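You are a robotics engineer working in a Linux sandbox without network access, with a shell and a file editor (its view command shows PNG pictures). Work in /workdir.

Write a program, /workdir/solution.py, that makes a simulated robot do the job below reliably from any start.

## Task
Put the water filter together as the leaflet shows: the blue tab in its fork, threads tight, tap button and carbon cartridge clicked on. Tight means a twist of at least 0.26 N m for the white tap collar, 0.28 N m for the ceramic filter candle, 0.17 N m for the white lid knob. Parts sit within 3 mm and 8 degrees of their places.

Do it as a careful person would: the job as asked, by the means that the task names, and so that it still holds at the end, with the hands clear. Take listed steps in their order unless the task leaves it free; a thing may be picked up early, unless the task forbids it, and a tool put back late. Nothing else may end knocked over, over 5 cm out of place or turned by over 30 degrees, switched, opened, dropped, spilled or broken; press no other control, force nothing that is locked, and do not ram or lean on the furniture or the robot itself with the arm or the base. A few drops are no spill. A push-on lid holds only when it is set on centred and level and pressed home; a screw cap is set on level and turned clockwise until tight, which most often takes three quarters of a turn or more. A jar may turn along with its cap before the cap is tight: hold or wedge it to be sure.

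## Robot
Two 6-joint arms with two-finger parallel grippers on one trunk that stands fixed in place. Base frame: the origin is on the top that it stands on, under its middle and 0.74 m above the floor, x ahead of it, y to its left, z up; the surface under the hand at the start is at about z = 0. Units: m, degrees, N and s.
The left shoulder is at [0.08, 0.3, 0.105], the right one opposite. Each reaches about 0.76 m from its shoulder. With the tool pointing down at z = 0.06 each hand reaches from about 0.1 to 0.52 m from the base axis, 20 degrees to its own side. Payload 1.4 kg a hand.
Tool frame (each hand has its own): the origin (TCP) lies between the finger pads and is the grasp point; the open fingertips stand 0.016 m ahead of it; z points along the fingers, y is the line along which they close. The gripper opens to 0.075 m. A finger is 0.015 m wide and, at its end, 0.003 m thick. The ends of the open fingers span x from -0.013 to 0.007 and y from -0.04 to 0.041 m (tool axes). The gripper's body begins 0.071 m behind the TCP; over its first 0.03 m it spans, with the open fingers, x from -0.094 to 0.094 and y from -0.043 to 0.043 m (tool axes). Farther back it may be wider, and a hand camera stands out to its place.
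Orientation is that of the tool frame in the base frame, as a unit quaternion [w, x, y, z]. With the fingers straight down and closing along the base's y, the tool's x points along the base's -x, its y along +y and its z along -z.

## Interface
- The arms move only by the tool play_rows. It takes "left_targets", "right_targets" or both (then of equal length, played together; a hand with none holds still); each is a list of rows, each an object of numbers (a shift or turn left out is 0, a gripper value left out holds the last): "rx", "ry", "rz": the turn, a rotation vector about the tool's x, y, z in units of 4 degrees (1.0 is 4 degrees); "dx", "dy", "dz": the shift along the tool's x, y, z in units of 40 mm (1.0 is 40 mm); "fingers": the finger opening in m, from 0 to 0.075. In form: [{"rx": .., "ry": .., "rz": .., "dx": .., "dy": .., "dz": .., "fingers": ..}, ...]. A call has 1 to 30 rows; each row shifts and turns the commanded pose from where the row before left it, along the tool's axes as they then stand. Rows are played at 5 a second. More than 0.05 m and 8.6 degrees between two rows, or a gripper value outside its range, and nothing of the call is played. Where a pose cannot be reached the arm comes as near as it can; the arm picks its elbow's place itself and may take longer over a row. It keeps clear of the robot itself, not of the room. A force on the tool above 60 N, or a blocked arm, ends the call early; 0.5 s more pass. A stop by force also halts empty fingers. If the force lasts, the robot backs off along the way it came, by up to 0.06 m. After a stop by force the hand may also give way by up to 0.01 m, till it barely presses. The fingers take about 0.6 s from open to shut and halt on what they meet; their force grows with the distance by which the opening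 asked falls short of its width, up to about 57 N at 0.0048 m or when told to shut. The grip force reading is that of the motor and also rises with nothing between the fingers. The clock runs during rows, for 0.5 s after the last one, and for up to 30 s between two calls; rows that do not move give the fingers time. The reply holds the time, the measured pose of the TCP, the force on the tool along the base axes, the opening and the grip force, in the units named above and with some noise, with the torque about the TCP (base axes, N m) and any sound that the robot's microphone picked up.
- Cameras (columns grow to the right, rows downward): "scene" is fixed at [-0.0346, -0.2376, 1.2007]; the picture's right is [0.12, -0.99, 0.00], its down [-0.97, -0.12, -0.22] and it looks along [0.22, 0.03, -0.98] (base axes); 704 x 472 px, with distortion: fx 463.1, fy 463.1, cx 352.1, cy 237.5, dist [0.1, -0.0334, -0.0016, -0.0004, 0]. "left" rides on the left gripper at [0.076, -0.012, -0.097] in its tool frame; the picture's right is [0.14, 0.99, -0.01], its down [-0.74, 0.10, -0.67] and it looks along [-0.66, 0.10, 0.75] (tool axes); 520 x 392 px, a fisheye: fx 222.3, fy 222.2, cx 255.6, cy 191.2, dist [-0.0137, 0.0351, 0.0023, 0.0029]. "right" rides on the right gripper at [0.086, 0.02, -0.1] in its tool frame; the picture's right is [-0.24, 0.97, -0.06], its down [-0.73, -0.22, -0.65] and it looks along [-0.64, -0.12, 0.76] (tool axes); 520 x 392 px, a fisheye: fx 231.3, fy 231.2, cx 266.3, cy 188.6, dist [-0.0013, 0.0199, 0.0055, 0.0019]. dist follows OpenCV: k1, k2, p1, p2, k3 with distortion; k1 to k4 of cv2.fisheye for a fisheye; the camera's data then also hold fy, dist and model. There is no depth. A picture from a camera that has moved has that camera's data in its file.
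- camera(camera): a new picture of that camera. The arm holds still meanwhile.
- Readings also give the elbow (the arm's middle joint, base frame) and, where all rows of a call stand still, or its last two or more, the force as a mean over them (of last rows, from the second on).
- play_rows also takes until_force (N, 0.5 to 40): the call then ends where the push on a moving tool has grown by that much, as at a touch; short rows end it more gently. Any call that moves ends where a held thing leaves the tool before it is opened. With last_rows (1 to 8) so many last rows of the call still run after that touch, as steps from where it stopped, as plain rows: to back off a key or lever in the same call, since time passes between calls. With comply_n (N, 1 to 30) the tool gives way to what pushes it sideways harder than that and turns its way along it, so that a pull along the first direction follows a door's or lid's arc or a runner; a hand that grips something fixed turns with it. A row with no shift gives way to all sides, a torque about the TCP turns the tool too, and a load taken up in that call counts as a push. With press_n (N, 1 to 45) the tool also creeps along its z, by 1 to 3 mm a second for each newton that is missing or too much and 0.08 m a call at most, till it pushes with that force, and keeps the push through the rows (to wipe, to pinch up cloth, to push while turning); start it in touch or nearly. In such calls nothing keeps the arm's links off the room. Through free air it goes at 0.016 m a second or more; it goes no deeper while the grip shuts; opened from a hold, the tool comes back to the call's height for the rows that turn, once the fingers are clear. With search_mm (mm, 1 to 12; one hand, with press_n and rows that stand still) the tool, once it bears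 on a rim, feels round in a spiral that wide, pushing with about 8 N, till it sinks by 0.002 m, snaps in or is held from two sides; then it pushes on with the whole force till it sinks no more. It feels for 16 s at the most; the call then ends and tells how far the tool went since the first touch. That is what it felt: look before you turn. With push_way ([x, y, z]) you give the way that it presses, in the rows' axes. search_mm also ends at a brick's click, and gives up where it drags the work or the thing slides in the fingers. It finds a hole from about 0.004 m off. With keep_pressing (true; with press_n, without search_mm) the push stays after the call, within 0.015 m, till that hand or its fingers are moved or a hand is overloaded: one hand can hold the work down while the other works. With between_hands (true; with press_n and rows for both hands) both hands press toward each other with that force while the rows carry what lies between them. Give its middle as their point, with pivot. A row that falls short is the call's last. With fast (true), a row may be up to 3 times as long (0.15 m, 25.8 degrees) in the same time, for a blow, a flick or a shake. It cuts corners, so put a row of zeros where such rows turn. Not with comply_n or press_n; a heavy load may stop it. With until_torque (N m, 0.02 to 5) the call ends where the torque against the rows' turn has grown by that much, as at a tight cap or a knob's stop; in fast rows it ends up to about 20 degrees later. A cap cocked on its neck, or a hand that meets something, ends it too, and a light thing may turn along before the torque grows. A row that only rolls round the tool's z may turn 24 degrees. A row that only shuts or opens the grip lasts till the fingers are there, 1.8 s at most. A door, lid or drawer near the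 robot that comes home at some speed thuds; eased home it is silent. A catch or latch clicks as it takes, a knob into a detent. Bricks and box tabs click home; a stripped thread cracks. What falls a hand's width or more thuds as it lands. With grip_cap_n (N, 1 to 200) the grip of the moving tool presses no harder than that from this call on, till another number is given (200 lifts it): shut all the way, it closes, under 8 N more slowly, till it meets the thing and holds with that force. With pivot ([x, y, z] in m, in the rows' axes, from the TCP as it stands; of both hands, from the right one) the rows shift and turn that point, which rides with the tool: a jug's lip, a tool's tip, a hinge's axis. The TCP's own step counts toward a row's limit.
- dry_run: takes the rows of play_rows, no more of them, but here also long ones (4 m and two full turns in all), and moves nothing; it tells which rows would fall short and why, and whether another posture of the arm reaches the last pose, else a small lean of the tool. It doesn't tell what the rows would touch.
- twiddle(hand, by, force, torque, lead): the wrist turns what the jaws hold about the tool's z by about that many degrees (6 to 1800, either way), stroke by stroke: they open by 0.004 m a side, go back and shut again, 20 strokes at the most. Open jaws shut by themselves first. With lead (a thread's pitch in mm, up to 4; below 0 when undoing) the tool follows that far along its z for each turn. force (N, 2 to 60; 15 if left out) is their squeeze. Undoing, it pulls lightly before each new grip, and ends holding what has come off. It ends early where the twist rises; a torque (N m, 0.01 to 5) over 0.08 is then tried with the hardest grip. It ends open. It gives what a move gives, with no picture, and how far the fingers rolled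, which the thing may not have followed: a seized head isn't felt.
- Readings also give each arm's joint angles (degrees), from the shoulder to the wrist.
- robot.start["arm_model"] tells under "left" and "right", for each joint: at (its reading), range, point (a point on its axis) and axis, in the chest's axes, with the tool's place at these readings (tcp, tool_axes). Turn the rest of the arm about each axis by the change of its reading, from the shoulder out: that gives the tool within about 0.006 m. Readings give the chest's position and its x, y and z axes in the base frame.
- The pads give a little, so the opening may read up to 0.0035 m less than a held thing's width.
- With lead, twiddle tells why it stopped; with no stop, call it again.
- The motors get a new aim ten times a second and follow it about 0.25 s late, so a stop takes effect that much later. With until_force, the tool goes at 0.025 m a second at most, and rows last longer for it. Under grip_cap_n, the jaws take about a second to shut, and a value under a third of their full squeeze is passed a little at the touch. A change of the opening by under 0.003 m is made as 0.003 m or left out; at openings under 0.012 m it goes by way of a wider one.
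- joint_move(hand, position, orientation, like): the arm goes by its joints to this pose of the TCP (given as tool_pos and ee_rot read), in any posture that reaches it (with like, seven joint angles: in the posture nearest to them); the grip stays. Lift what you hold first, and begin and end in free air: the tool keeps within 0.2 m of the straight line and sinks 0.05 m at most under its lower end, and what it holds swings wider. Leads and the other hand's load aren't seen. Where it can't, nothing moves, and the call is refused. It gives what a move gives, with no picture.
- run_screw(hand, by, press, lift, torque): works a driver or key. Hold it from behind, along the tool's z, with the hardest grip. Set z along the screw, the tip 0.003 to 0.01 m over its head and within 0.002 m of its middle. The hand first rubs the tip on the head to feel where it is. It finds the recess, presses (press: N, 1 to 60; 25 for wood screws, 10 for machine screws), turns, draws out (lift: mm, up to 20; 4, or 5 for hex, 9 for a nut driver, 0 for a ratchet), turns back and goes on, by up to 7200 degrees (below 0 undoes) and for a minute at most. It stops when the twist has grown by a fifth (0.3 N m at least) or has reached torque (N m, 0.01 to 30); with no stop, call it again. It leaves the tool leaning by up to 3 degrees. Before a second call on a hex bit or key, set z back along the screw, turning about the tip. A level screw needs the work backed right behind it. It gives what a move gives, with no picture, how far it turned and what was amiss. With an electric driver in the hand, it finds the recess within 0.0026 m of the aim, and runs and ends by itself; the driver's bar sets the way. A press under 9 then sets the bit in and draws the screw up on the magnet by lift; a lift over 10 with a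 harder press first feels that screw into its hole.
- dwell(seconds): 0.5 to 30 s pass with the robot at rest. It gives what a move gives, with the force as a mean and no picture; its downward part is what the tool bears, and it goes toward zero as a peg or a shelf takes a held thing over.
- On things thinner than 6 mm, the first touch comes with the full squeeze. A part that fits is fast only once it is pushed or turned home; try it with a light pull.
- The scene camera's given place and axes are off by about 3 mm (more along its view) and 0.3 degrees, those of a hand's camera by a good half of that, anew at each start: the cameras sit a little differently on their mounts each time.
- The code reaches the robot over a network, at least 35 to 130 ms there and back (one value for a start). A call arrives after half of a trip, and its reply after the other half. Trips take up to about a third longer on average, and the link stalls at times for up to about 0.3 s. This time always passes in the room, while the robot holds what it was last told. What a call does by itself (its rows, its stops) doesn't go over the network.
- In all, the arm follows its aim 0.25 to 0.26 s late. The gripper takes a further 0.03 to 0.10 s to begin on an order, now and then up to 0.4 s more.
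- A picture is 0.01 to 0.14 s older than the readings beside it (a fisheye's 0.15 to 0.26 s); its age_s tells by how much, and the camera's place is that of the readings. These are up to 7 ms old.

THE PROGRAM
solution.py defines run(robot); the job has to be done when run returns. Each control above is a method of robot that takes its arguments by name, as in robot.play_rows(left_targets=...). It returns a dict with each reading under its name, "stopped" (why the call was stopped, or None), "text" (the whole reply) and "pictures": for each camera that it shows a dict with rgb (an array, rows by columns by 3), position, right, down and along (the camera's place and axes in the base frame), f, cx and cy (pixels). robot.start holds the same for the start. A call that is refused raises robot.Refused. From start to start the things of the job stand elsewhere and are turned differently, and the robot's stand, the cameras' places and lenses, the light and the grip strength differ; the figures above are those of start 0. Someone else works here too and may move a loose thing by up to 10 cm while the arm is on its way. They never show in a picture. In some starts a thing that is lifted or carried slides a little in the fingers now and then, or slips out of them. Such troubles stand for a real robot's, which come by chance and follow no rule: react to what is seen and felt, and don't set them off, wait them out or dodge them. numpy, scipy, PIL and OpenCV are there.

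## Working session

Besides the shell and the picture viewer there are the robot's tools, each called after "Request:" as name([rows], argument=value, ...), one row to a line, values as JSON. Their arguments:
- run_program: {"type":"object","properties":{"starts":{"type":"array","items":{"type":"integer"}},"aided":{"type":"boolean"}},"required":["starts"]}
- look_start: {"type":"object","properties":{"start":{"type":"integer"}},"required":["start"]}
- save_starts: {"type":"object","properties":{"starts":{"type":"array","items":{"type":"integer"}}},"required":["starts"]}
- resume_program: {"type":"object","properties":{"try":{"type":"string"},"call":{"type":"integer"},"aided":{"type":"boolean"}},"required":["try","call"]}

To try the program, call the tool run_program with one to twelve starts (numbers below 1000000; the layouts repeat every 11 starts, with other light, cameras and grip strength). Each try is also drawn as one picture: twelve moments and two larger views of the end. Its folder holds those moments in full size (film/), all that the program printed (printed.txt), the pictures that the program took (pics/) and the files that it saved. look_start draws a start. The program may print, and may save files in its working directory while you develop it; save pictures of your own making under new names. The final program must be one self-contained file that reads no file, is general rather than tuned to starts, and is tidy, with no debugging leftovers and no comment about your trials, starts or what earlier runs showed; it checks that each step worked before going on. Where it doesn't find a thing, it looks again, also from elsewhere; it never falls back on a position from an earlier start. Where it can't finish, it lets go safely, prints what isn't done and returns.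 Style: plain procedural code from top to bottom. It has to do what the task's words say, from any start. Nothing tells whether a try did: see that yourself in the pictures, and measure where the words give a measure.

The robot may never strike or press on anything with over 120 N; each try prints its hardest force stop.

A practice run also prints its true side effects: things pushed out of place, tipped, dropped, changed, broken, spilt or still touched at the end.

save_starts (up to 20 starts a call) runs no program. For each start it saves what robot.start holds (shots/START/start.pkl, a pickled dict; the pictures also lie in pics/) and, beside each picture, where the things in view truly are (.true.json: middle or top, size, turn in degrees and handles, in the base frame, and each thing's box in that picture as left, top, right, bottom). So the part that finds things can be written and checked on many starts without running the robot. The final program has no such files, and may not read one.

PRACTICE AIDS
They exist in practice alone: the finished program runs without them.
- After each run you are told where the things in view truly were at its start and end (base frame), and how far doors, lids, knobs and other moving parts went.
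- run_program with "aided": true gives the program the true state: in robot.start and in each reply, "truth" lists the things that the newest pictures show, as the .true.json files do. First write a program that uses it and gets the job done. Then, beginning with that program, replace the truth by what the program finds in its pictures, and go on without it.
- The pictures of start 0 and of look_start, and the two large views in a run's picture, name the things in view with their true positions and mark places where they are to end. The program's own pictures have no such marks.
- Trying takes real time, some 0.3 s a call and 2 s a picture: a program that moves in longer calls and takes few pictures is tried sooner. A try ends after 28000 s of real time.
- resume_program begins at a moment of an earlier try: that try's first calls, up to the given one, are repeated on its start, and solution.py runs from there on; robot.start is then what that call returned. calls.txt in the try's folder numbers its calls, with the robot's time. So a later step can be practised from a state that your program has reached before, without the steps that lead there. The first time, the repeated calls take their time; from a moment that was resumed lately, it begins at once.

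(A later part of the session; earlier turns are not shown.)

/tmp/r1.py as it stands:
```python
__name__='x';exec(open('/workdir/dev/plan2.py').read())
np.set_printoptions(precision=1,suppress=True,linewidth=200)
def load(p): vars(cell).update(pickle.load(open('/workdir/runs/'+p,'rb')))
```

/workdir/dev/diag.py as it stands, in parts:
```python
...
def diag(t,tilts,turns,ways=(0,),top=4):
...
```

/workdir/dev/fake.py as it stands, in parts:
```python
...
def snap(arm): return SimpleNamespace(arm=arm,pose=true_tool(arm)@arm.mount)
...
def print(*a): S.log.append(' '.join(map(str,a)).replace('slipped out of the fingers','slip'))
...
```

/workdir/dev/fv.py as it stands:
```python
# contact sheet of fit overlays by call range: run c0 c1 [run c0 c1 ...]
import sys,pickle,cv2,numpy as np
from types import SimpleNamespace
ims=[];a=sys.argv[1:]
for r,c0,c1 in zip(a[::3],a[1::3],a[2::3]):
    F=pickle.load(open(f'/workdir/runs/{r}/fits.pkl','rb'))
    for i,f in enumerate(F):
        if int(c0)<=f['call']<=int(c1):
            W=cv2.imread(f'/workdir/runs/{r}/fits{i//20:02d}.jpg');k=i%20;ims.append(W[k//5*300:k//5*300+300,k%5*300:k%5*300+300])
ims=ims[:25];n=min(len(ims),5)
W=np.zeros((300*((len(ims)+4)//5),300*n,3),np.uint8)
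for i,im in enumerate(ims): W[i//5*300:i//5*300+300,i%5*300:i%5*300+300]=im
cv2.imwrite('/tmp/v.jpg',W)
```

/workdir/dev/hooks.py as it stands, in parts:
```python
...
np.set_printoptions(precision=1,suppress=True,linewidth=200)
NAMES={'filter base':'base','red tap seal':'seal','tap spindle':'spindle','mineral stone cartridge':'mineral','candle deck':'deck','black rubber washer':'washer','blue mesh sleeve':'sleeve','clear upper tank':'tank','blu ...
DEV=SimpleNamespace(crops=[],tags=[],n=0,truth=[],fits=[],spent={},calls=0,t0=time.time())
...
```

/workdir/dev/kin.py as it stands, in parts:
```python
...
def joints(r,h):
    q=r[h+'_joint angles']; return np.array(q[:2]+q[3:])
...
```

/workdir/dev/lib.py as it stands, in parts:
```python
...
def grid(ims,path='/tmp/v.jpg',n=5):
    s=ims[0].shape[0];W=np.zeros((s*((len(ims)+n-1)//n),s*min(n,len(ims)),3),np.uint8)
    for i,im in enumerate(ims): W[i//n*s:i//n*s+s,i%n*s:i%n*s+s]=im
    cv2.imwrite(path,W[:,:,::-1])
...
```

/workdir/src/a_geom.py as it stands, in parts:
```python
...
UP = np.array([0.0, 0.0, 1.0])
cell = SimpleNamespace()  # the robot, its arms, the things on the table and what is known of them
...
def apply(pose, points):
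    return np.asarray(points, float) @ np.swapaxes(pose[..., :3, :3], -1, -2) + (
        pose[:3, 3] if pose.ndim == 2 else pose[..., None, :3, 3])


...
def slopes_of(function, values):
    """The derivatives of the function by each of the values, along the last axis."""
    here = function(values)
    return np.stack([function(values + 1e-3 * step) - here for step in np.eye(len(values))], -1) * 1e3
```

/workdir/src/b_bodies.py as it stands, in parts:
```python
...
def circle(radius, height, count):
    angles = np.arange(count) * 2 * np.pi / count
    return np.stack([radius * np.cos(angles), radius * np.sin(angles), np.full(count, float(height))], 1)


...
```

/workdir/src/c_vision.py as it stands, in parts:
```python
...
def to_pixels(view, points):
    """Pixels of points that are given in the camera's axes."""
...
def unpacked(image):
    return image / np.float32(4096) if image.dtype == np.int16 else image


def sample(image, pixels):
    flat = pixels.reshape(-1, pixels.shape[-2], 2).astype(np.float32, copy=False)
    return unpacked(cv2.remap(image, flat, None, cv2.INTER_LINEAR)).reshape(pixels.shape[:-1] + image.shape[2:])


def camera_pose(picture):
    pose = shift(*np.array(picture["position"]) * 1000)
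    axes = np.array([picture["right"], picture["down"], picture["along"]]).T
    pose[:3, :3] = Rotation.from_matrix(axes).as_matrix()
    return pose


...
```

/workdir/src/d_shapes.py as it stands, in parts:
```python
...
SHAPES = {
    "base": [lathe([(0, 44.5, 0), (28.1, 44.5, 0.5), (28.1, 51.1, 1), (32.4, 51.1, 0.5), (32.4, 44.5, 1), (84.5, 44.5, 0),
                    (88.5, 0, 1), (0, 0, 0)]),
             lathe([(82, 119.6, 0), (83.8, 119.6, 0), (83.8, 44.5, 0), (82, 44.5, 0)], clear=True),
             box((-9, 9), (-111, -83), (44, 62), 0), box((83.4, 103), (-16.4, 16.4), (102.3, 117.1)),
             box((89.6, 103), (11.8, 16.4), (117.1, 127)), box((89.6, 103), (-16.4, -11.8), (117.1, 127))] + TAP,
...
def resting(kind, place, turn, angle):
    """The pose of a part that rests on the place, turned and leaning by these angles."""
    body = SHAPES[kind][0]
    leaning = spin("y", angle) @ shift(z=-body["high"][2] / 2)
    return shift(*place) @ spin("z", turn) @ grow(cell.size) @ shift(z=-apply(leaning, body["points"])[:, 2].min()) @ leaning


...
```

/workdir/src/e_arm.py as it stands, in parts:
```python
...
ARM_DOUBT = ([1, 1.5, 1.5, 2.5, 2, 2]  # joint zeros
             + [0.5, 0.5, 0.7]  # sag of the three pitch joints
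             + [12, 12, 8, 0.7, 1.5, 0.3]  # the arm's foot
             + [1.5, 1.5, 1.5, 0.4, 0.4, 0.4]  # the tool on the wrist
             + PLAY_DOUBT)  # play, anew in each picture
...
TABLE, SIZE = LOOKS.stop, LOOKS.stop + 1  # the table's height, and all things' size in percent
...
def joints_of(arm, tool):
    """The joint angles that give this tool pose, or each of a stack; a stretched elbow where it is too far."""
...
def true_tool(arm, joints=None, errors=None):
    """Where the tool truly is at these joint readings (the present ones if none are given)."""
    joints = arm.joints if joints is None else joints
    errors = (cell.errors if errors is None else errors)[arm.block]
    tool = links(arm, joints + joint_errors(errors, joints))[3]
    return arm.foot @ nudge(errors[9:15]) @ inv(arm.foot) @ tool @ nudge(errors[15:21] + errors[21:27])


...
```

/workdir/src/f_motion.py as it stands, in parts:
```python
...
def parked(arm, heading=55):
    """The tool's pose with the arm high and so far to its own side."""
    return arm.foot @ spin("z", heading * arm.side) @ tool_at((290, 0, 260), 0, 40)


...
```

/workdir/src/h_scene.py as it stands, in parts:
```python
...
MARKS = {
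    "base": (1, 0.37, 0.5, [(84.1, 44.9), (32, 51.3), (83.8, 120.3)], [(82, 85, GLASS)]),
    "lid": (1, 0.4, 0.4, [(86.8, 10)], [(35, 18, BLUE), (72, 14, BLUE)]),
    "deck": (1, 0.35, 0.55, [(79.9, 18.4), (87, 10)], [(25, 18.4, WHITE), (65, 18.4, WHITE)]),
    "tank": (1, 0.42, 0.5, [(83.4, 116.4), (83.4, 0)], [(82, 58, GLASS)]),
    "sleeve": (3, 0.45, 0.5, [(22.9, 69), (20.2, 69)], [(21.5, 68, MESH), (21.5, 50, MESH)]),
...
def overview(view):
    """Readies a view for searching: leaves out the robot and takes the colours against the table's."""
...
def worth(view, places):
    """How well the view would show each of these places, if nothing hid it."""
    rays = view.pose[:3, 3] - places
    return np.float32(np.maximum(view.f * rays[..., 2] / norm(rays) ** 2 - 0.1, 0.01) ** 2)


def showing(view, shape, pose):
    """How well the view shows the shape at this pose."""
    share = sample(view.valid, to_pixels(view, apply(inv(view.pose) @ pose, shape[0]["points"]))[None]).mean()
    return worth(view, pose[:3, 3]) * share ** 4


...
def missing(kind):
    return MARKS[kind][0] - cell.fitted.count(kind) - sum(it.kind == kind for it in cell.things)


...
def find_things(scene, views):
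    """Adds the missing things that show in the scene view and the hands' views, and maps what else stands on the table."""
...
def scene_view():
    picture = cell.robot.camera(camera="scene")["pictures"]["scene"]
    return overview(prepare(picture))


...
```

```bash
cd /workdir && cat > dev/rsur.py <<'E'
# replays the first survey of a whole run from its pictures
import os;os.environ['OMP_NUM_THREADS']=os.environ['OPENBLAS_NUM_THREADS']='1'
_nm=__name__;exec(open('/tmp/r1.py').read());cv2.setNumThreads(1)
def picfile(f):
    d=json.load(open(f[:-3]+'json'));d['rgb']=np.array(Image.open(f))[...,:3];return d
def run_views(r):
    load(f'{r}/s1.pkl');known=SimpleNamespace(**vars(cell))
    cell.count,cell.built,cell.covered,cell.things,cell.mistaken,cell.fitted,cell.toppled=0,SHAPES['base'],0,[],[],[],set()
    cell.base=cell.watched=cell.size=cell.loose=cell.first_view=None
    cell.errors=np.zeros(SIZE+1);cell.doubt=np.diag(np.square(ARM_DOUBT*2+[0]*9+[5,2.0]))
    PP=sorted(glob.glob(f'/workdir/runs/{r}/pics/*.png'),key=lambda p:int(p.split('/')[-1].split('_')[0]))
    for arm in cell.arms:
        arm.joints=joints_of(arm,camera_pose(picfile(f'/workdir/runs/{r}/pics/000_{arm.name}.png'))@inv(arm.bracket));arm.load=None;arm.opening=75
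        slopes=slopes_of(lambda errors:true_tool(arm,errors=errors)[:3,3],cell.errors)
        cell.doubt-=cell.doubt@slopes.T@inv(slopes@cell.doubt@slopes.T+16*np.eye(3))@slopes@cell.doubt
    V=[]
    for f in PP[3:]:
        d=picfile(f);cell.robot=SimpleNamespace(camera=lambda camera:{'pictures':{camera:d}})
        for arm in cell.arms: arm.joints=joints_of(arm,parked(arm,105))
        if 'scene' in f: V.append(scene_view());continue
        arm=cell.arms['right' in f.split('/')[-1]];arm.joints=joints_of(arm,camera_pose(d)@inv(arm.bracket));arm.opening=0
        if abs(abs(arm.joints[5])-90)>12 or len(V)>24: break
        V.append(overview(snap(arm)))
    for arm in cell.arms: arm.joints=joints_of(arm,parked(arm,105))
    cell.first_view=V[0];cell.robot=None
    return V,known
if _nm=='__main__':
    # state just before the spindle is looked for
    _c=candidates
    class Stop(Exception): pass
    def candidates(views,kind,*a):
        if kind=='knob': raise Stop
        return _c(views,kind,*a)
    os.makedirs('/tmp/sur',exist_ok=True)
    for r in sys.argv[1:]:
        V,known=run_views(r)
        try: find_things(V[0],V[1:])
        except Stop: pickle.dump((vars(cell),V),open(f'/tmp/sur/{r}.pkl','wb'));print(r,len(V),[k for k in MARKS if missing(k)],flush=True)
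E
R=($(ls runs | grep -E '^07[45]' | grep -v start40)); (python3 dev/rsur.py 075_start62 075_start69 075_start60 075_start61 075_start65 075_start66 075_start67 075_start68 075_start70 > /tmp/s1.txt 2>&1 &) ; (python3 dev/rsur.py 075_start64 074_start39 074_start42 074_start44 074_start45 074_start46 074_start49 074_start52 072_start37 > /tmp/s2.txt 2>&1 &) ; python3 dev/fv.py 075_start64 423 423; python3 -c "
import cv2;cv2.imwrite('/tmp/v.jpg',cv2.imread('/tmp/v.jpg')[:300])"; grep -n spindle src/d_shapes.py
```

```text
15:    "spindle": [lathe([(0, 60.2, 0), (3.6, 60.2, 1), (4.8, 58.6, 0.5), (4.8, 38, 0.5), (9.3, 38, 1), (9.3, 35.5, 0.5),
37:LEANS = {"spindle": (0, 82.6), "candle": (90, 0), "sleeve": (0, 90), "knob": (0, 73, 90, 180),
```

View /tmp/v.jpg

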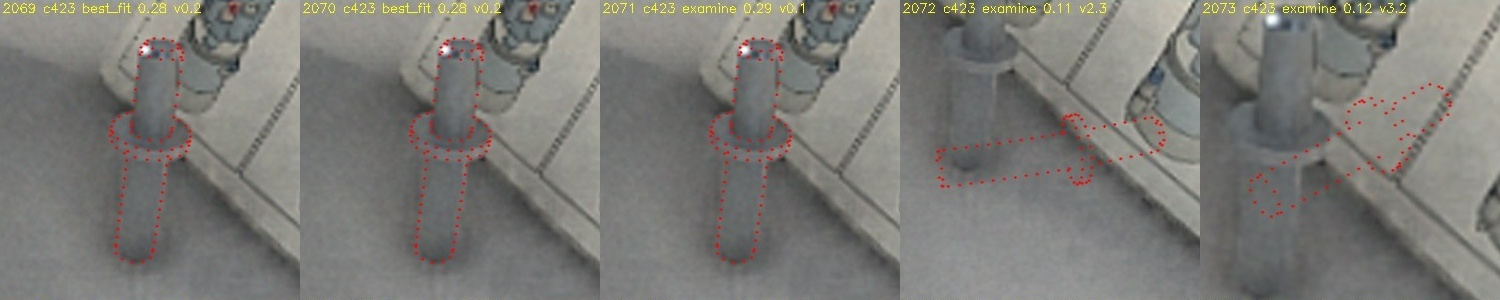

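```bash
cd /workdir && sleep 240; cat /tmp/s1.txt /tmp/s2.txt; cat > /tmp/sp0.py <<'E'
__name__='x';exec(open('/workdir/dev/rsur.py').read())
TRUE={0:(161,115),1:(152,49),2:(164,47),3:(463,-379),4:(261,635),5:(309,-53),6:(271,136),7:(492,260),9:(514,300),10:(328,-95)}
def true_at(r,name):
    n=int(r.split('start')[1])%11
    for f in sorted(glob.glob('/workdir/shots/*/pics/*.true.json')):
        if int(f.split('/')[3])%11==n:
            d=json.load(open(f));d=d['things'] if isinstance(d,dict) else d
            for t in d:
                if t['name']==name: return np.r_[np.array(t['centre'][:2])*1000,0]
def opened(r):
    c,V=pickle.load(open(f'/tmp/sur/{r}.pkl','rb'));vars(cell).update(c);return V
def rgb_of(v):
    im=unpacked(v.image);return im[...,:1]+im[...,1:]
E
cat > /tmp/sp1.py <<'E'
exec(open('/tmp/sp0.py').read());I=[]
for r in sys.argv[1:]:
    V=opened(r);p=true_at(r,'tap spindle');pose=resting('spindle',p+cell.errors[TABLE]*UP,0,0)
    w=[worth(v,p)*(sample(v.unhidden,to_pixels(v,apply(inv(v.pose),p+30*UP))[None,None])[0,0]) for v in V]
    for i in [0]+[i for i in np.argsort(w)[::-1] if i][:6]:
        v=V[i];c=to_pixels(v,apply(inv(v.pose),p+30*UP));z=200/(60 if i==0 else 80)*(1 if i==0 else -1);M=np.array([[z,0,100-z*c[0]],[0,z,100-z*c[1]]])
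        im=cv2.warpAffine(np.clip(rgb_of(v)*190*(0.6+0.4*v.valid[...,None]),0,255).astype(np.uint8),M,(200,200),flags=cv2.INTER_CUBIC)
        for h in (0,60): cv2.circle(im,tuple(np.int32(M@np.r_[to_pixels(v,apply(inv(v.pose)@pose,h*UP)),1]).tolist()),2,(255,0,0),-1)
        cv2.putText(im,f'{r[-2:]} v{i} {showing(v,SHAPES["spindle"],pose):.3f}',(2,12),0,0.4,(255,255,0),1);I.append(im)
grid(I,n=7)
E
python3 /tmp/sp1.py $(ls /tmp/sur | sed s/.pkl// | sort -r | head -7)
```

```text
075_start62 25 ['knob', 'mineral', 'carbon', 'spindle']
075_start69 25 ['knob', 'mineral', 'carbon', 'spindle']
075_start60 25 ['knob', 'mineral', 'carbon', 'spindle']
075_start61 25 ['knob', 'mineral', 'carbon', 'spindle']
075_start65 25 ['knob', 'mineral', 'carbon', 'spindle']
075_start64 25 ['knob', 'mineral', 'carbon', 'spindle']
074_start39 25 ['knob', 'mineral', 'carbon', 'spindle']
074_start42 25 ['knob', 'mineral', 'carbon', 'spindle']
074_start44 25 ['knob', 'mineral', 'carbon', 'spindle']
074_start45 25 ['knob', 'mineral', 'carbon', 'spindle']
```

View /tmp/v.jpg

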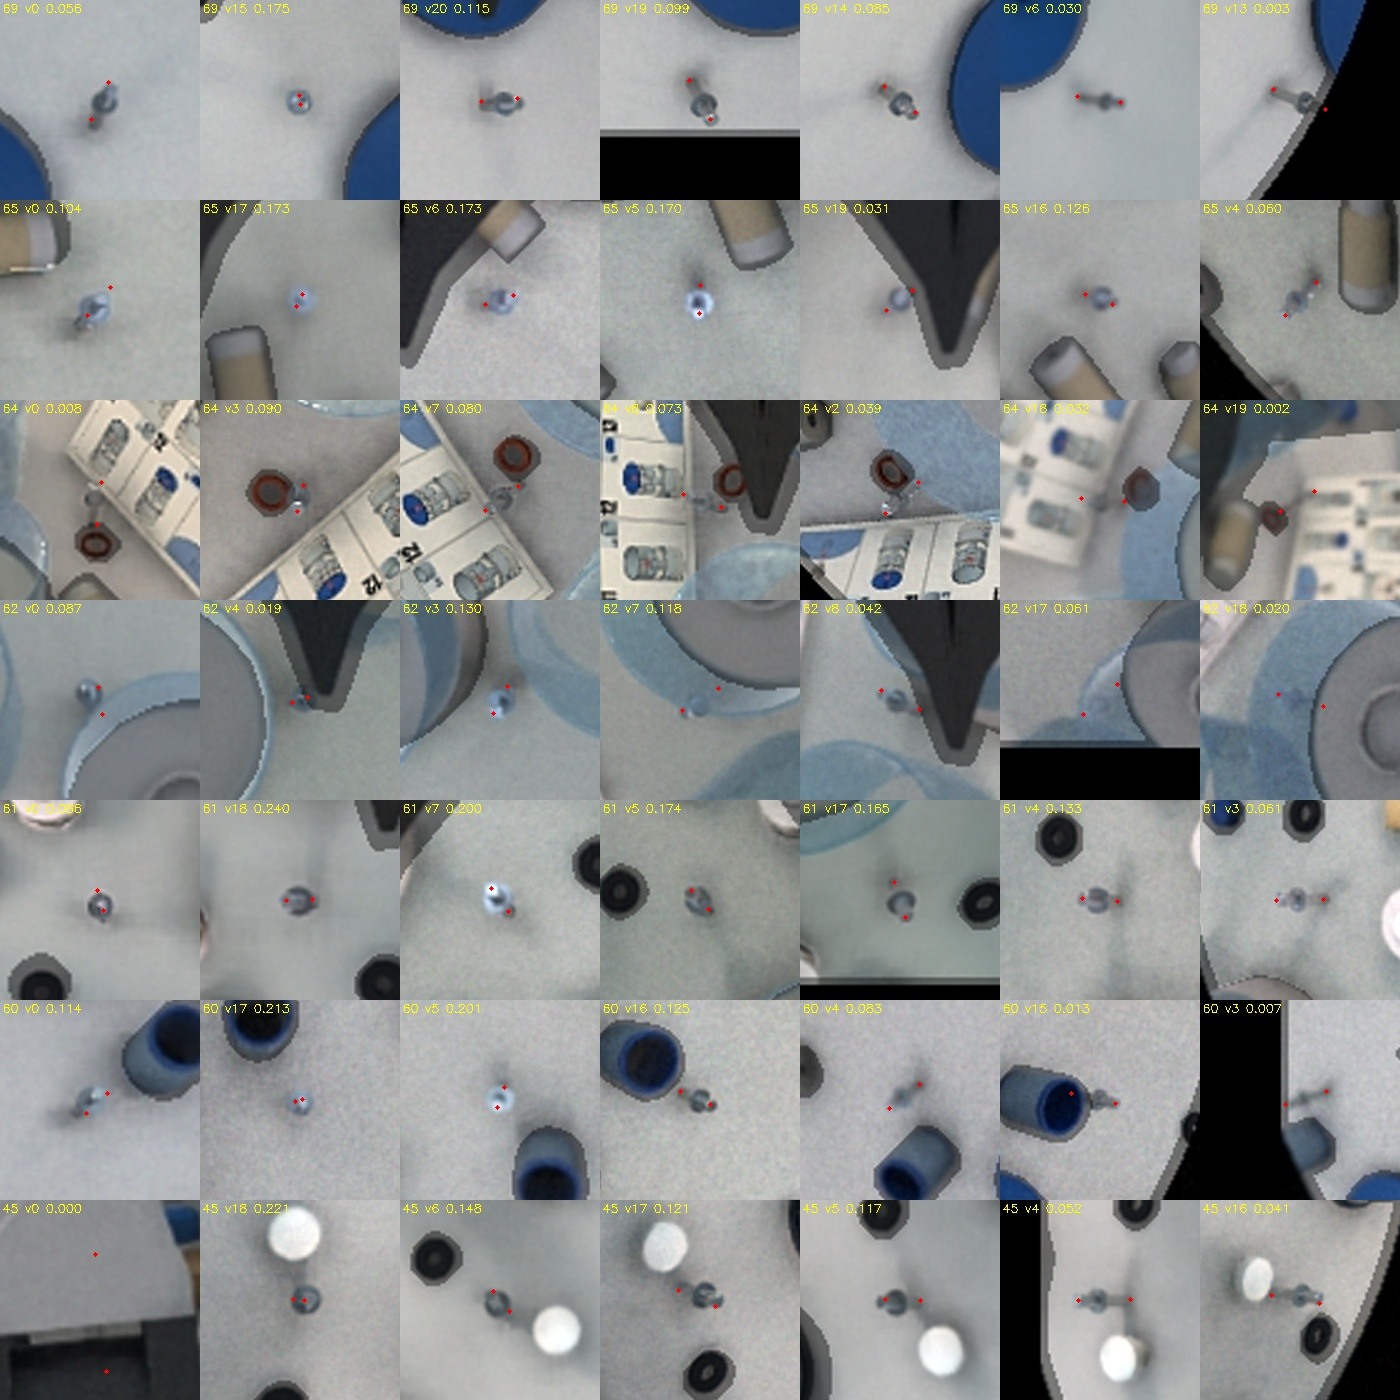

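```bash
cd /workdir; ls; wc -l src/*.py; cat /tmp/s1.txt /tmp/s2.txt; ls -la /tmp/sur; ps aux | grep python | head; cat /tmp/sp0.py; cat dev/rsur.py
```

```text
__pycache__
dev
exp
old
pics
runs
shots
solution.py
src
start0
    92 src/a_geom.py
   124 src/b_bodies.py
   181 src/c_vision.py
    91 src/d_shapes.py
   120 src/e_arm.py
   265 src/f_motion.py
   159 src/g_look.py
   373 src/h_scene.py
   256 src/i_plan.py
    99 src/i_search.py
   185 src/j_hands.py
   384 src/k_build.py
    97 src/z_run.py
  2426 total
075_start62 25 ['knob', 'mineral', 'carbon', 'spindle']
075_start69 25 ['knob', 'mineral', 'carbon', 'spindle']
075_start60 25 ['knob', 'mineral', 'carbon', 'spindle']
075_start61 25 ['knob', 'mineral', 'carbon', 'spindle']
075_start65 25 ['knob', 'mineral', 'carbon', 'spindle']
075_start66 25 ['knob', 'mineral', 'carbon', 'spindle']
075_start64 25 ['knob', 'mineral', 'carbon', 'spindle']
074_start39 25 ['knob', 'mineral', 'carbon', 'spindle']
074_start42 25 ['knob', 'mineral', 'carbon', 'spindle']
074_start44 25 ['knob', 'mineral', 'carbon', 'spindle']
074_start45 25 ['knob', 'mineral', 'carbon', 'spindle']
074_start46 25 ['knob', 'mineral', 'carbon', 'spindle']
total 1644656
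drwxr-xr-x 2 agent agent      4096 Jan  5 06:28 .
drwxrwxrwt 7 root  root      12288 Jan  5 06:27 ..
-rw-r--r-- 1 agent agent 140339042 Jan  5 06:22 074_start39.pkl
-rw-r--r-- 1 agent agent 140338980 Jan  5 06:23 074_start42.pkl
-rw-r--r-- 1 agent agent 140339044 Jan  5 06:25 074_start44.pkl
-rw-r--r-- 1 agent agent 140339043 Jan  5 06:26 074_start45.pkl
-rw-r--r-- 1 agent agent 140339074 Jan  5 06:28 074_start46.pkl
-rw-r--r-- 1 agent agent 140339075 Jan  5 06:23 075_start60.pkl
-rw-r--r-- 1 agent agent 140339077 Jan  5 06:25 075_start61.pkl
-rw-r--r-- 1 agent agent 140339045 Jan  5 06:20 075_start62.pkl
-rw-r--r-- 1 agent agent 140339013 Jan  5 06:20 075_start64.pkl
-rw-r--r-- 1 agent agent 140339047 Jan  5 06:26 075_start65.pkl
-rw-r--r-- 1 agent agent 140339079 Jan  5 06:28 075_start66.pkl
-rw-r--r-- 1 agent agent 140339172 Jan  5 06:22 075_start69.pkl
agent    10138  0.0  0.0   4320  2668 ?        S    06:28   0:00 grep python
__name__='x';exec(open('/workdir/dev/rsur.py').read())
TRUE={0:(161,115),1:(152,49),2:(164,47),3:(463,-379),4:(261,635),5:(309,-53),6:(271,136),7:(492,260),9:(514,300),10:(328,-95)}
def true_at(r,name):
    n=int(r.split('start')[1])%11
    for f in sorted(glob.glob('/workdir/shots/*/pics/*.true.json')):
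        if int(f.split('/')[3])%11==n:
            d=json.load(open(f));d=d['things'] if isinstance(d,dict) else d
            for t in d:
                if t['name']==name: return np.r_[np.array(t['centre'][:2])*1000,0]
def opened(r):
    c,V=pickle.load(open(f'/tmp/sur/{r}.pkl','rb'));vars(cell).update(c);return V
def rgb_of(v):
    im=unpacked(v.image);return im[...,:1]+im[...,1:]
# replays the first survey of a whole run from its pictures
import os;os.environ['OMP_NUM_THREADS']=os.environ['OPENBLAS_NUM_THREADS']='1'
_nm=__name__;exec(open('/tmp/r1.py').read());cv2.setNumThreads(1)
def picfile(f):
    d=json.load(open(f[:-3]+'json'));d['rgb']=np.array(Image.open(f))[...,:3];return d
def run_views(r):
    load(f'{r}/s1.pkl');known=SimpleNamespace(**vars(cell))
    cell.count,cell.built,cell.covered,cell.things,cell.mistaken,cell.fitted,cell.toppled=0,SHAPES['base'],0,[],[],[],set()
    cell.base=cell.watched=cell.size=cell.loose=cell.first_view=None
    cell.errors=np.zeros(SIZE+1);cell.doubt=np.diag(np.square(ARM_DOUBT*2+[0]*9+[5,2.0]))
    PP=sorted(glob.glob(f'/workdir/runs/{r}/pics/*.png'),key=lambda p:int(p.split('/')[-1].split('_')[0]))
    for arm in cell.arms:
        arm.joints=joints_of(arm,camera_pose(picfile(f'/workdir/runs/{r}/pics/000_{arm.name}.png'))@inv(arm.bracket));arm.load=None;arm.opening=75
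        slopes=slopes_of(lambda errors:true_tool(arm,errors=errors)[:3,3],cell.errors)
        cell.doubt-=cell.doubt@slopes.T@inv(slopes@cell.doubt@slopes.T+16*np.eye(3))@slopes@cell.doubt
    V=[]
    for f in PP[3:]:
        d=picfile(f);cell.robot=SimpleNamespace(camera=lambda camera:{'pictures':{camera:d}})
        for arm in cell.arms: arm.joints=joints_of(arm,parked(arm,105))
        if 'scene' in f: V.append(scene_view());continue
        arm=cell.arms['right' in f.split('/')[-1]];arm.joints=joints_of(arm,camera_pose(d)@inv(arm.bracket));arm.opening=0
        if abs(abs(arm.joints[5])-90)>12 or len(V)>24: break
        V.append(overview(snap(arm)))
    for arm in cell.arms: arm.joints=joints_of(arm,parked(arm,105))
    cell.first_view=V[0];cell.robot=None
    return V,known
if _nm=='__main__':
    # state just before the spindle is looked for
    _c=candidates
    class Stop(Exception): pass
    def candidates(views,kind,*a):
        if kind=='knob': raise Stop
        return _c(views,kind,*a)
    os.makedirs('/tmp/sur',exist_ok=True)
    for r in sys.argv[1:]:
        V,known=run_views(r)
        try: find_things(V[0],V[1:])
        except Stop: pickle.dump((vars(cell),V),open(f'/tmp/sur/{r}.pkl','wb'));print(r,len(V),[k for k in MARKS if missing(k)],flush=True)
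```

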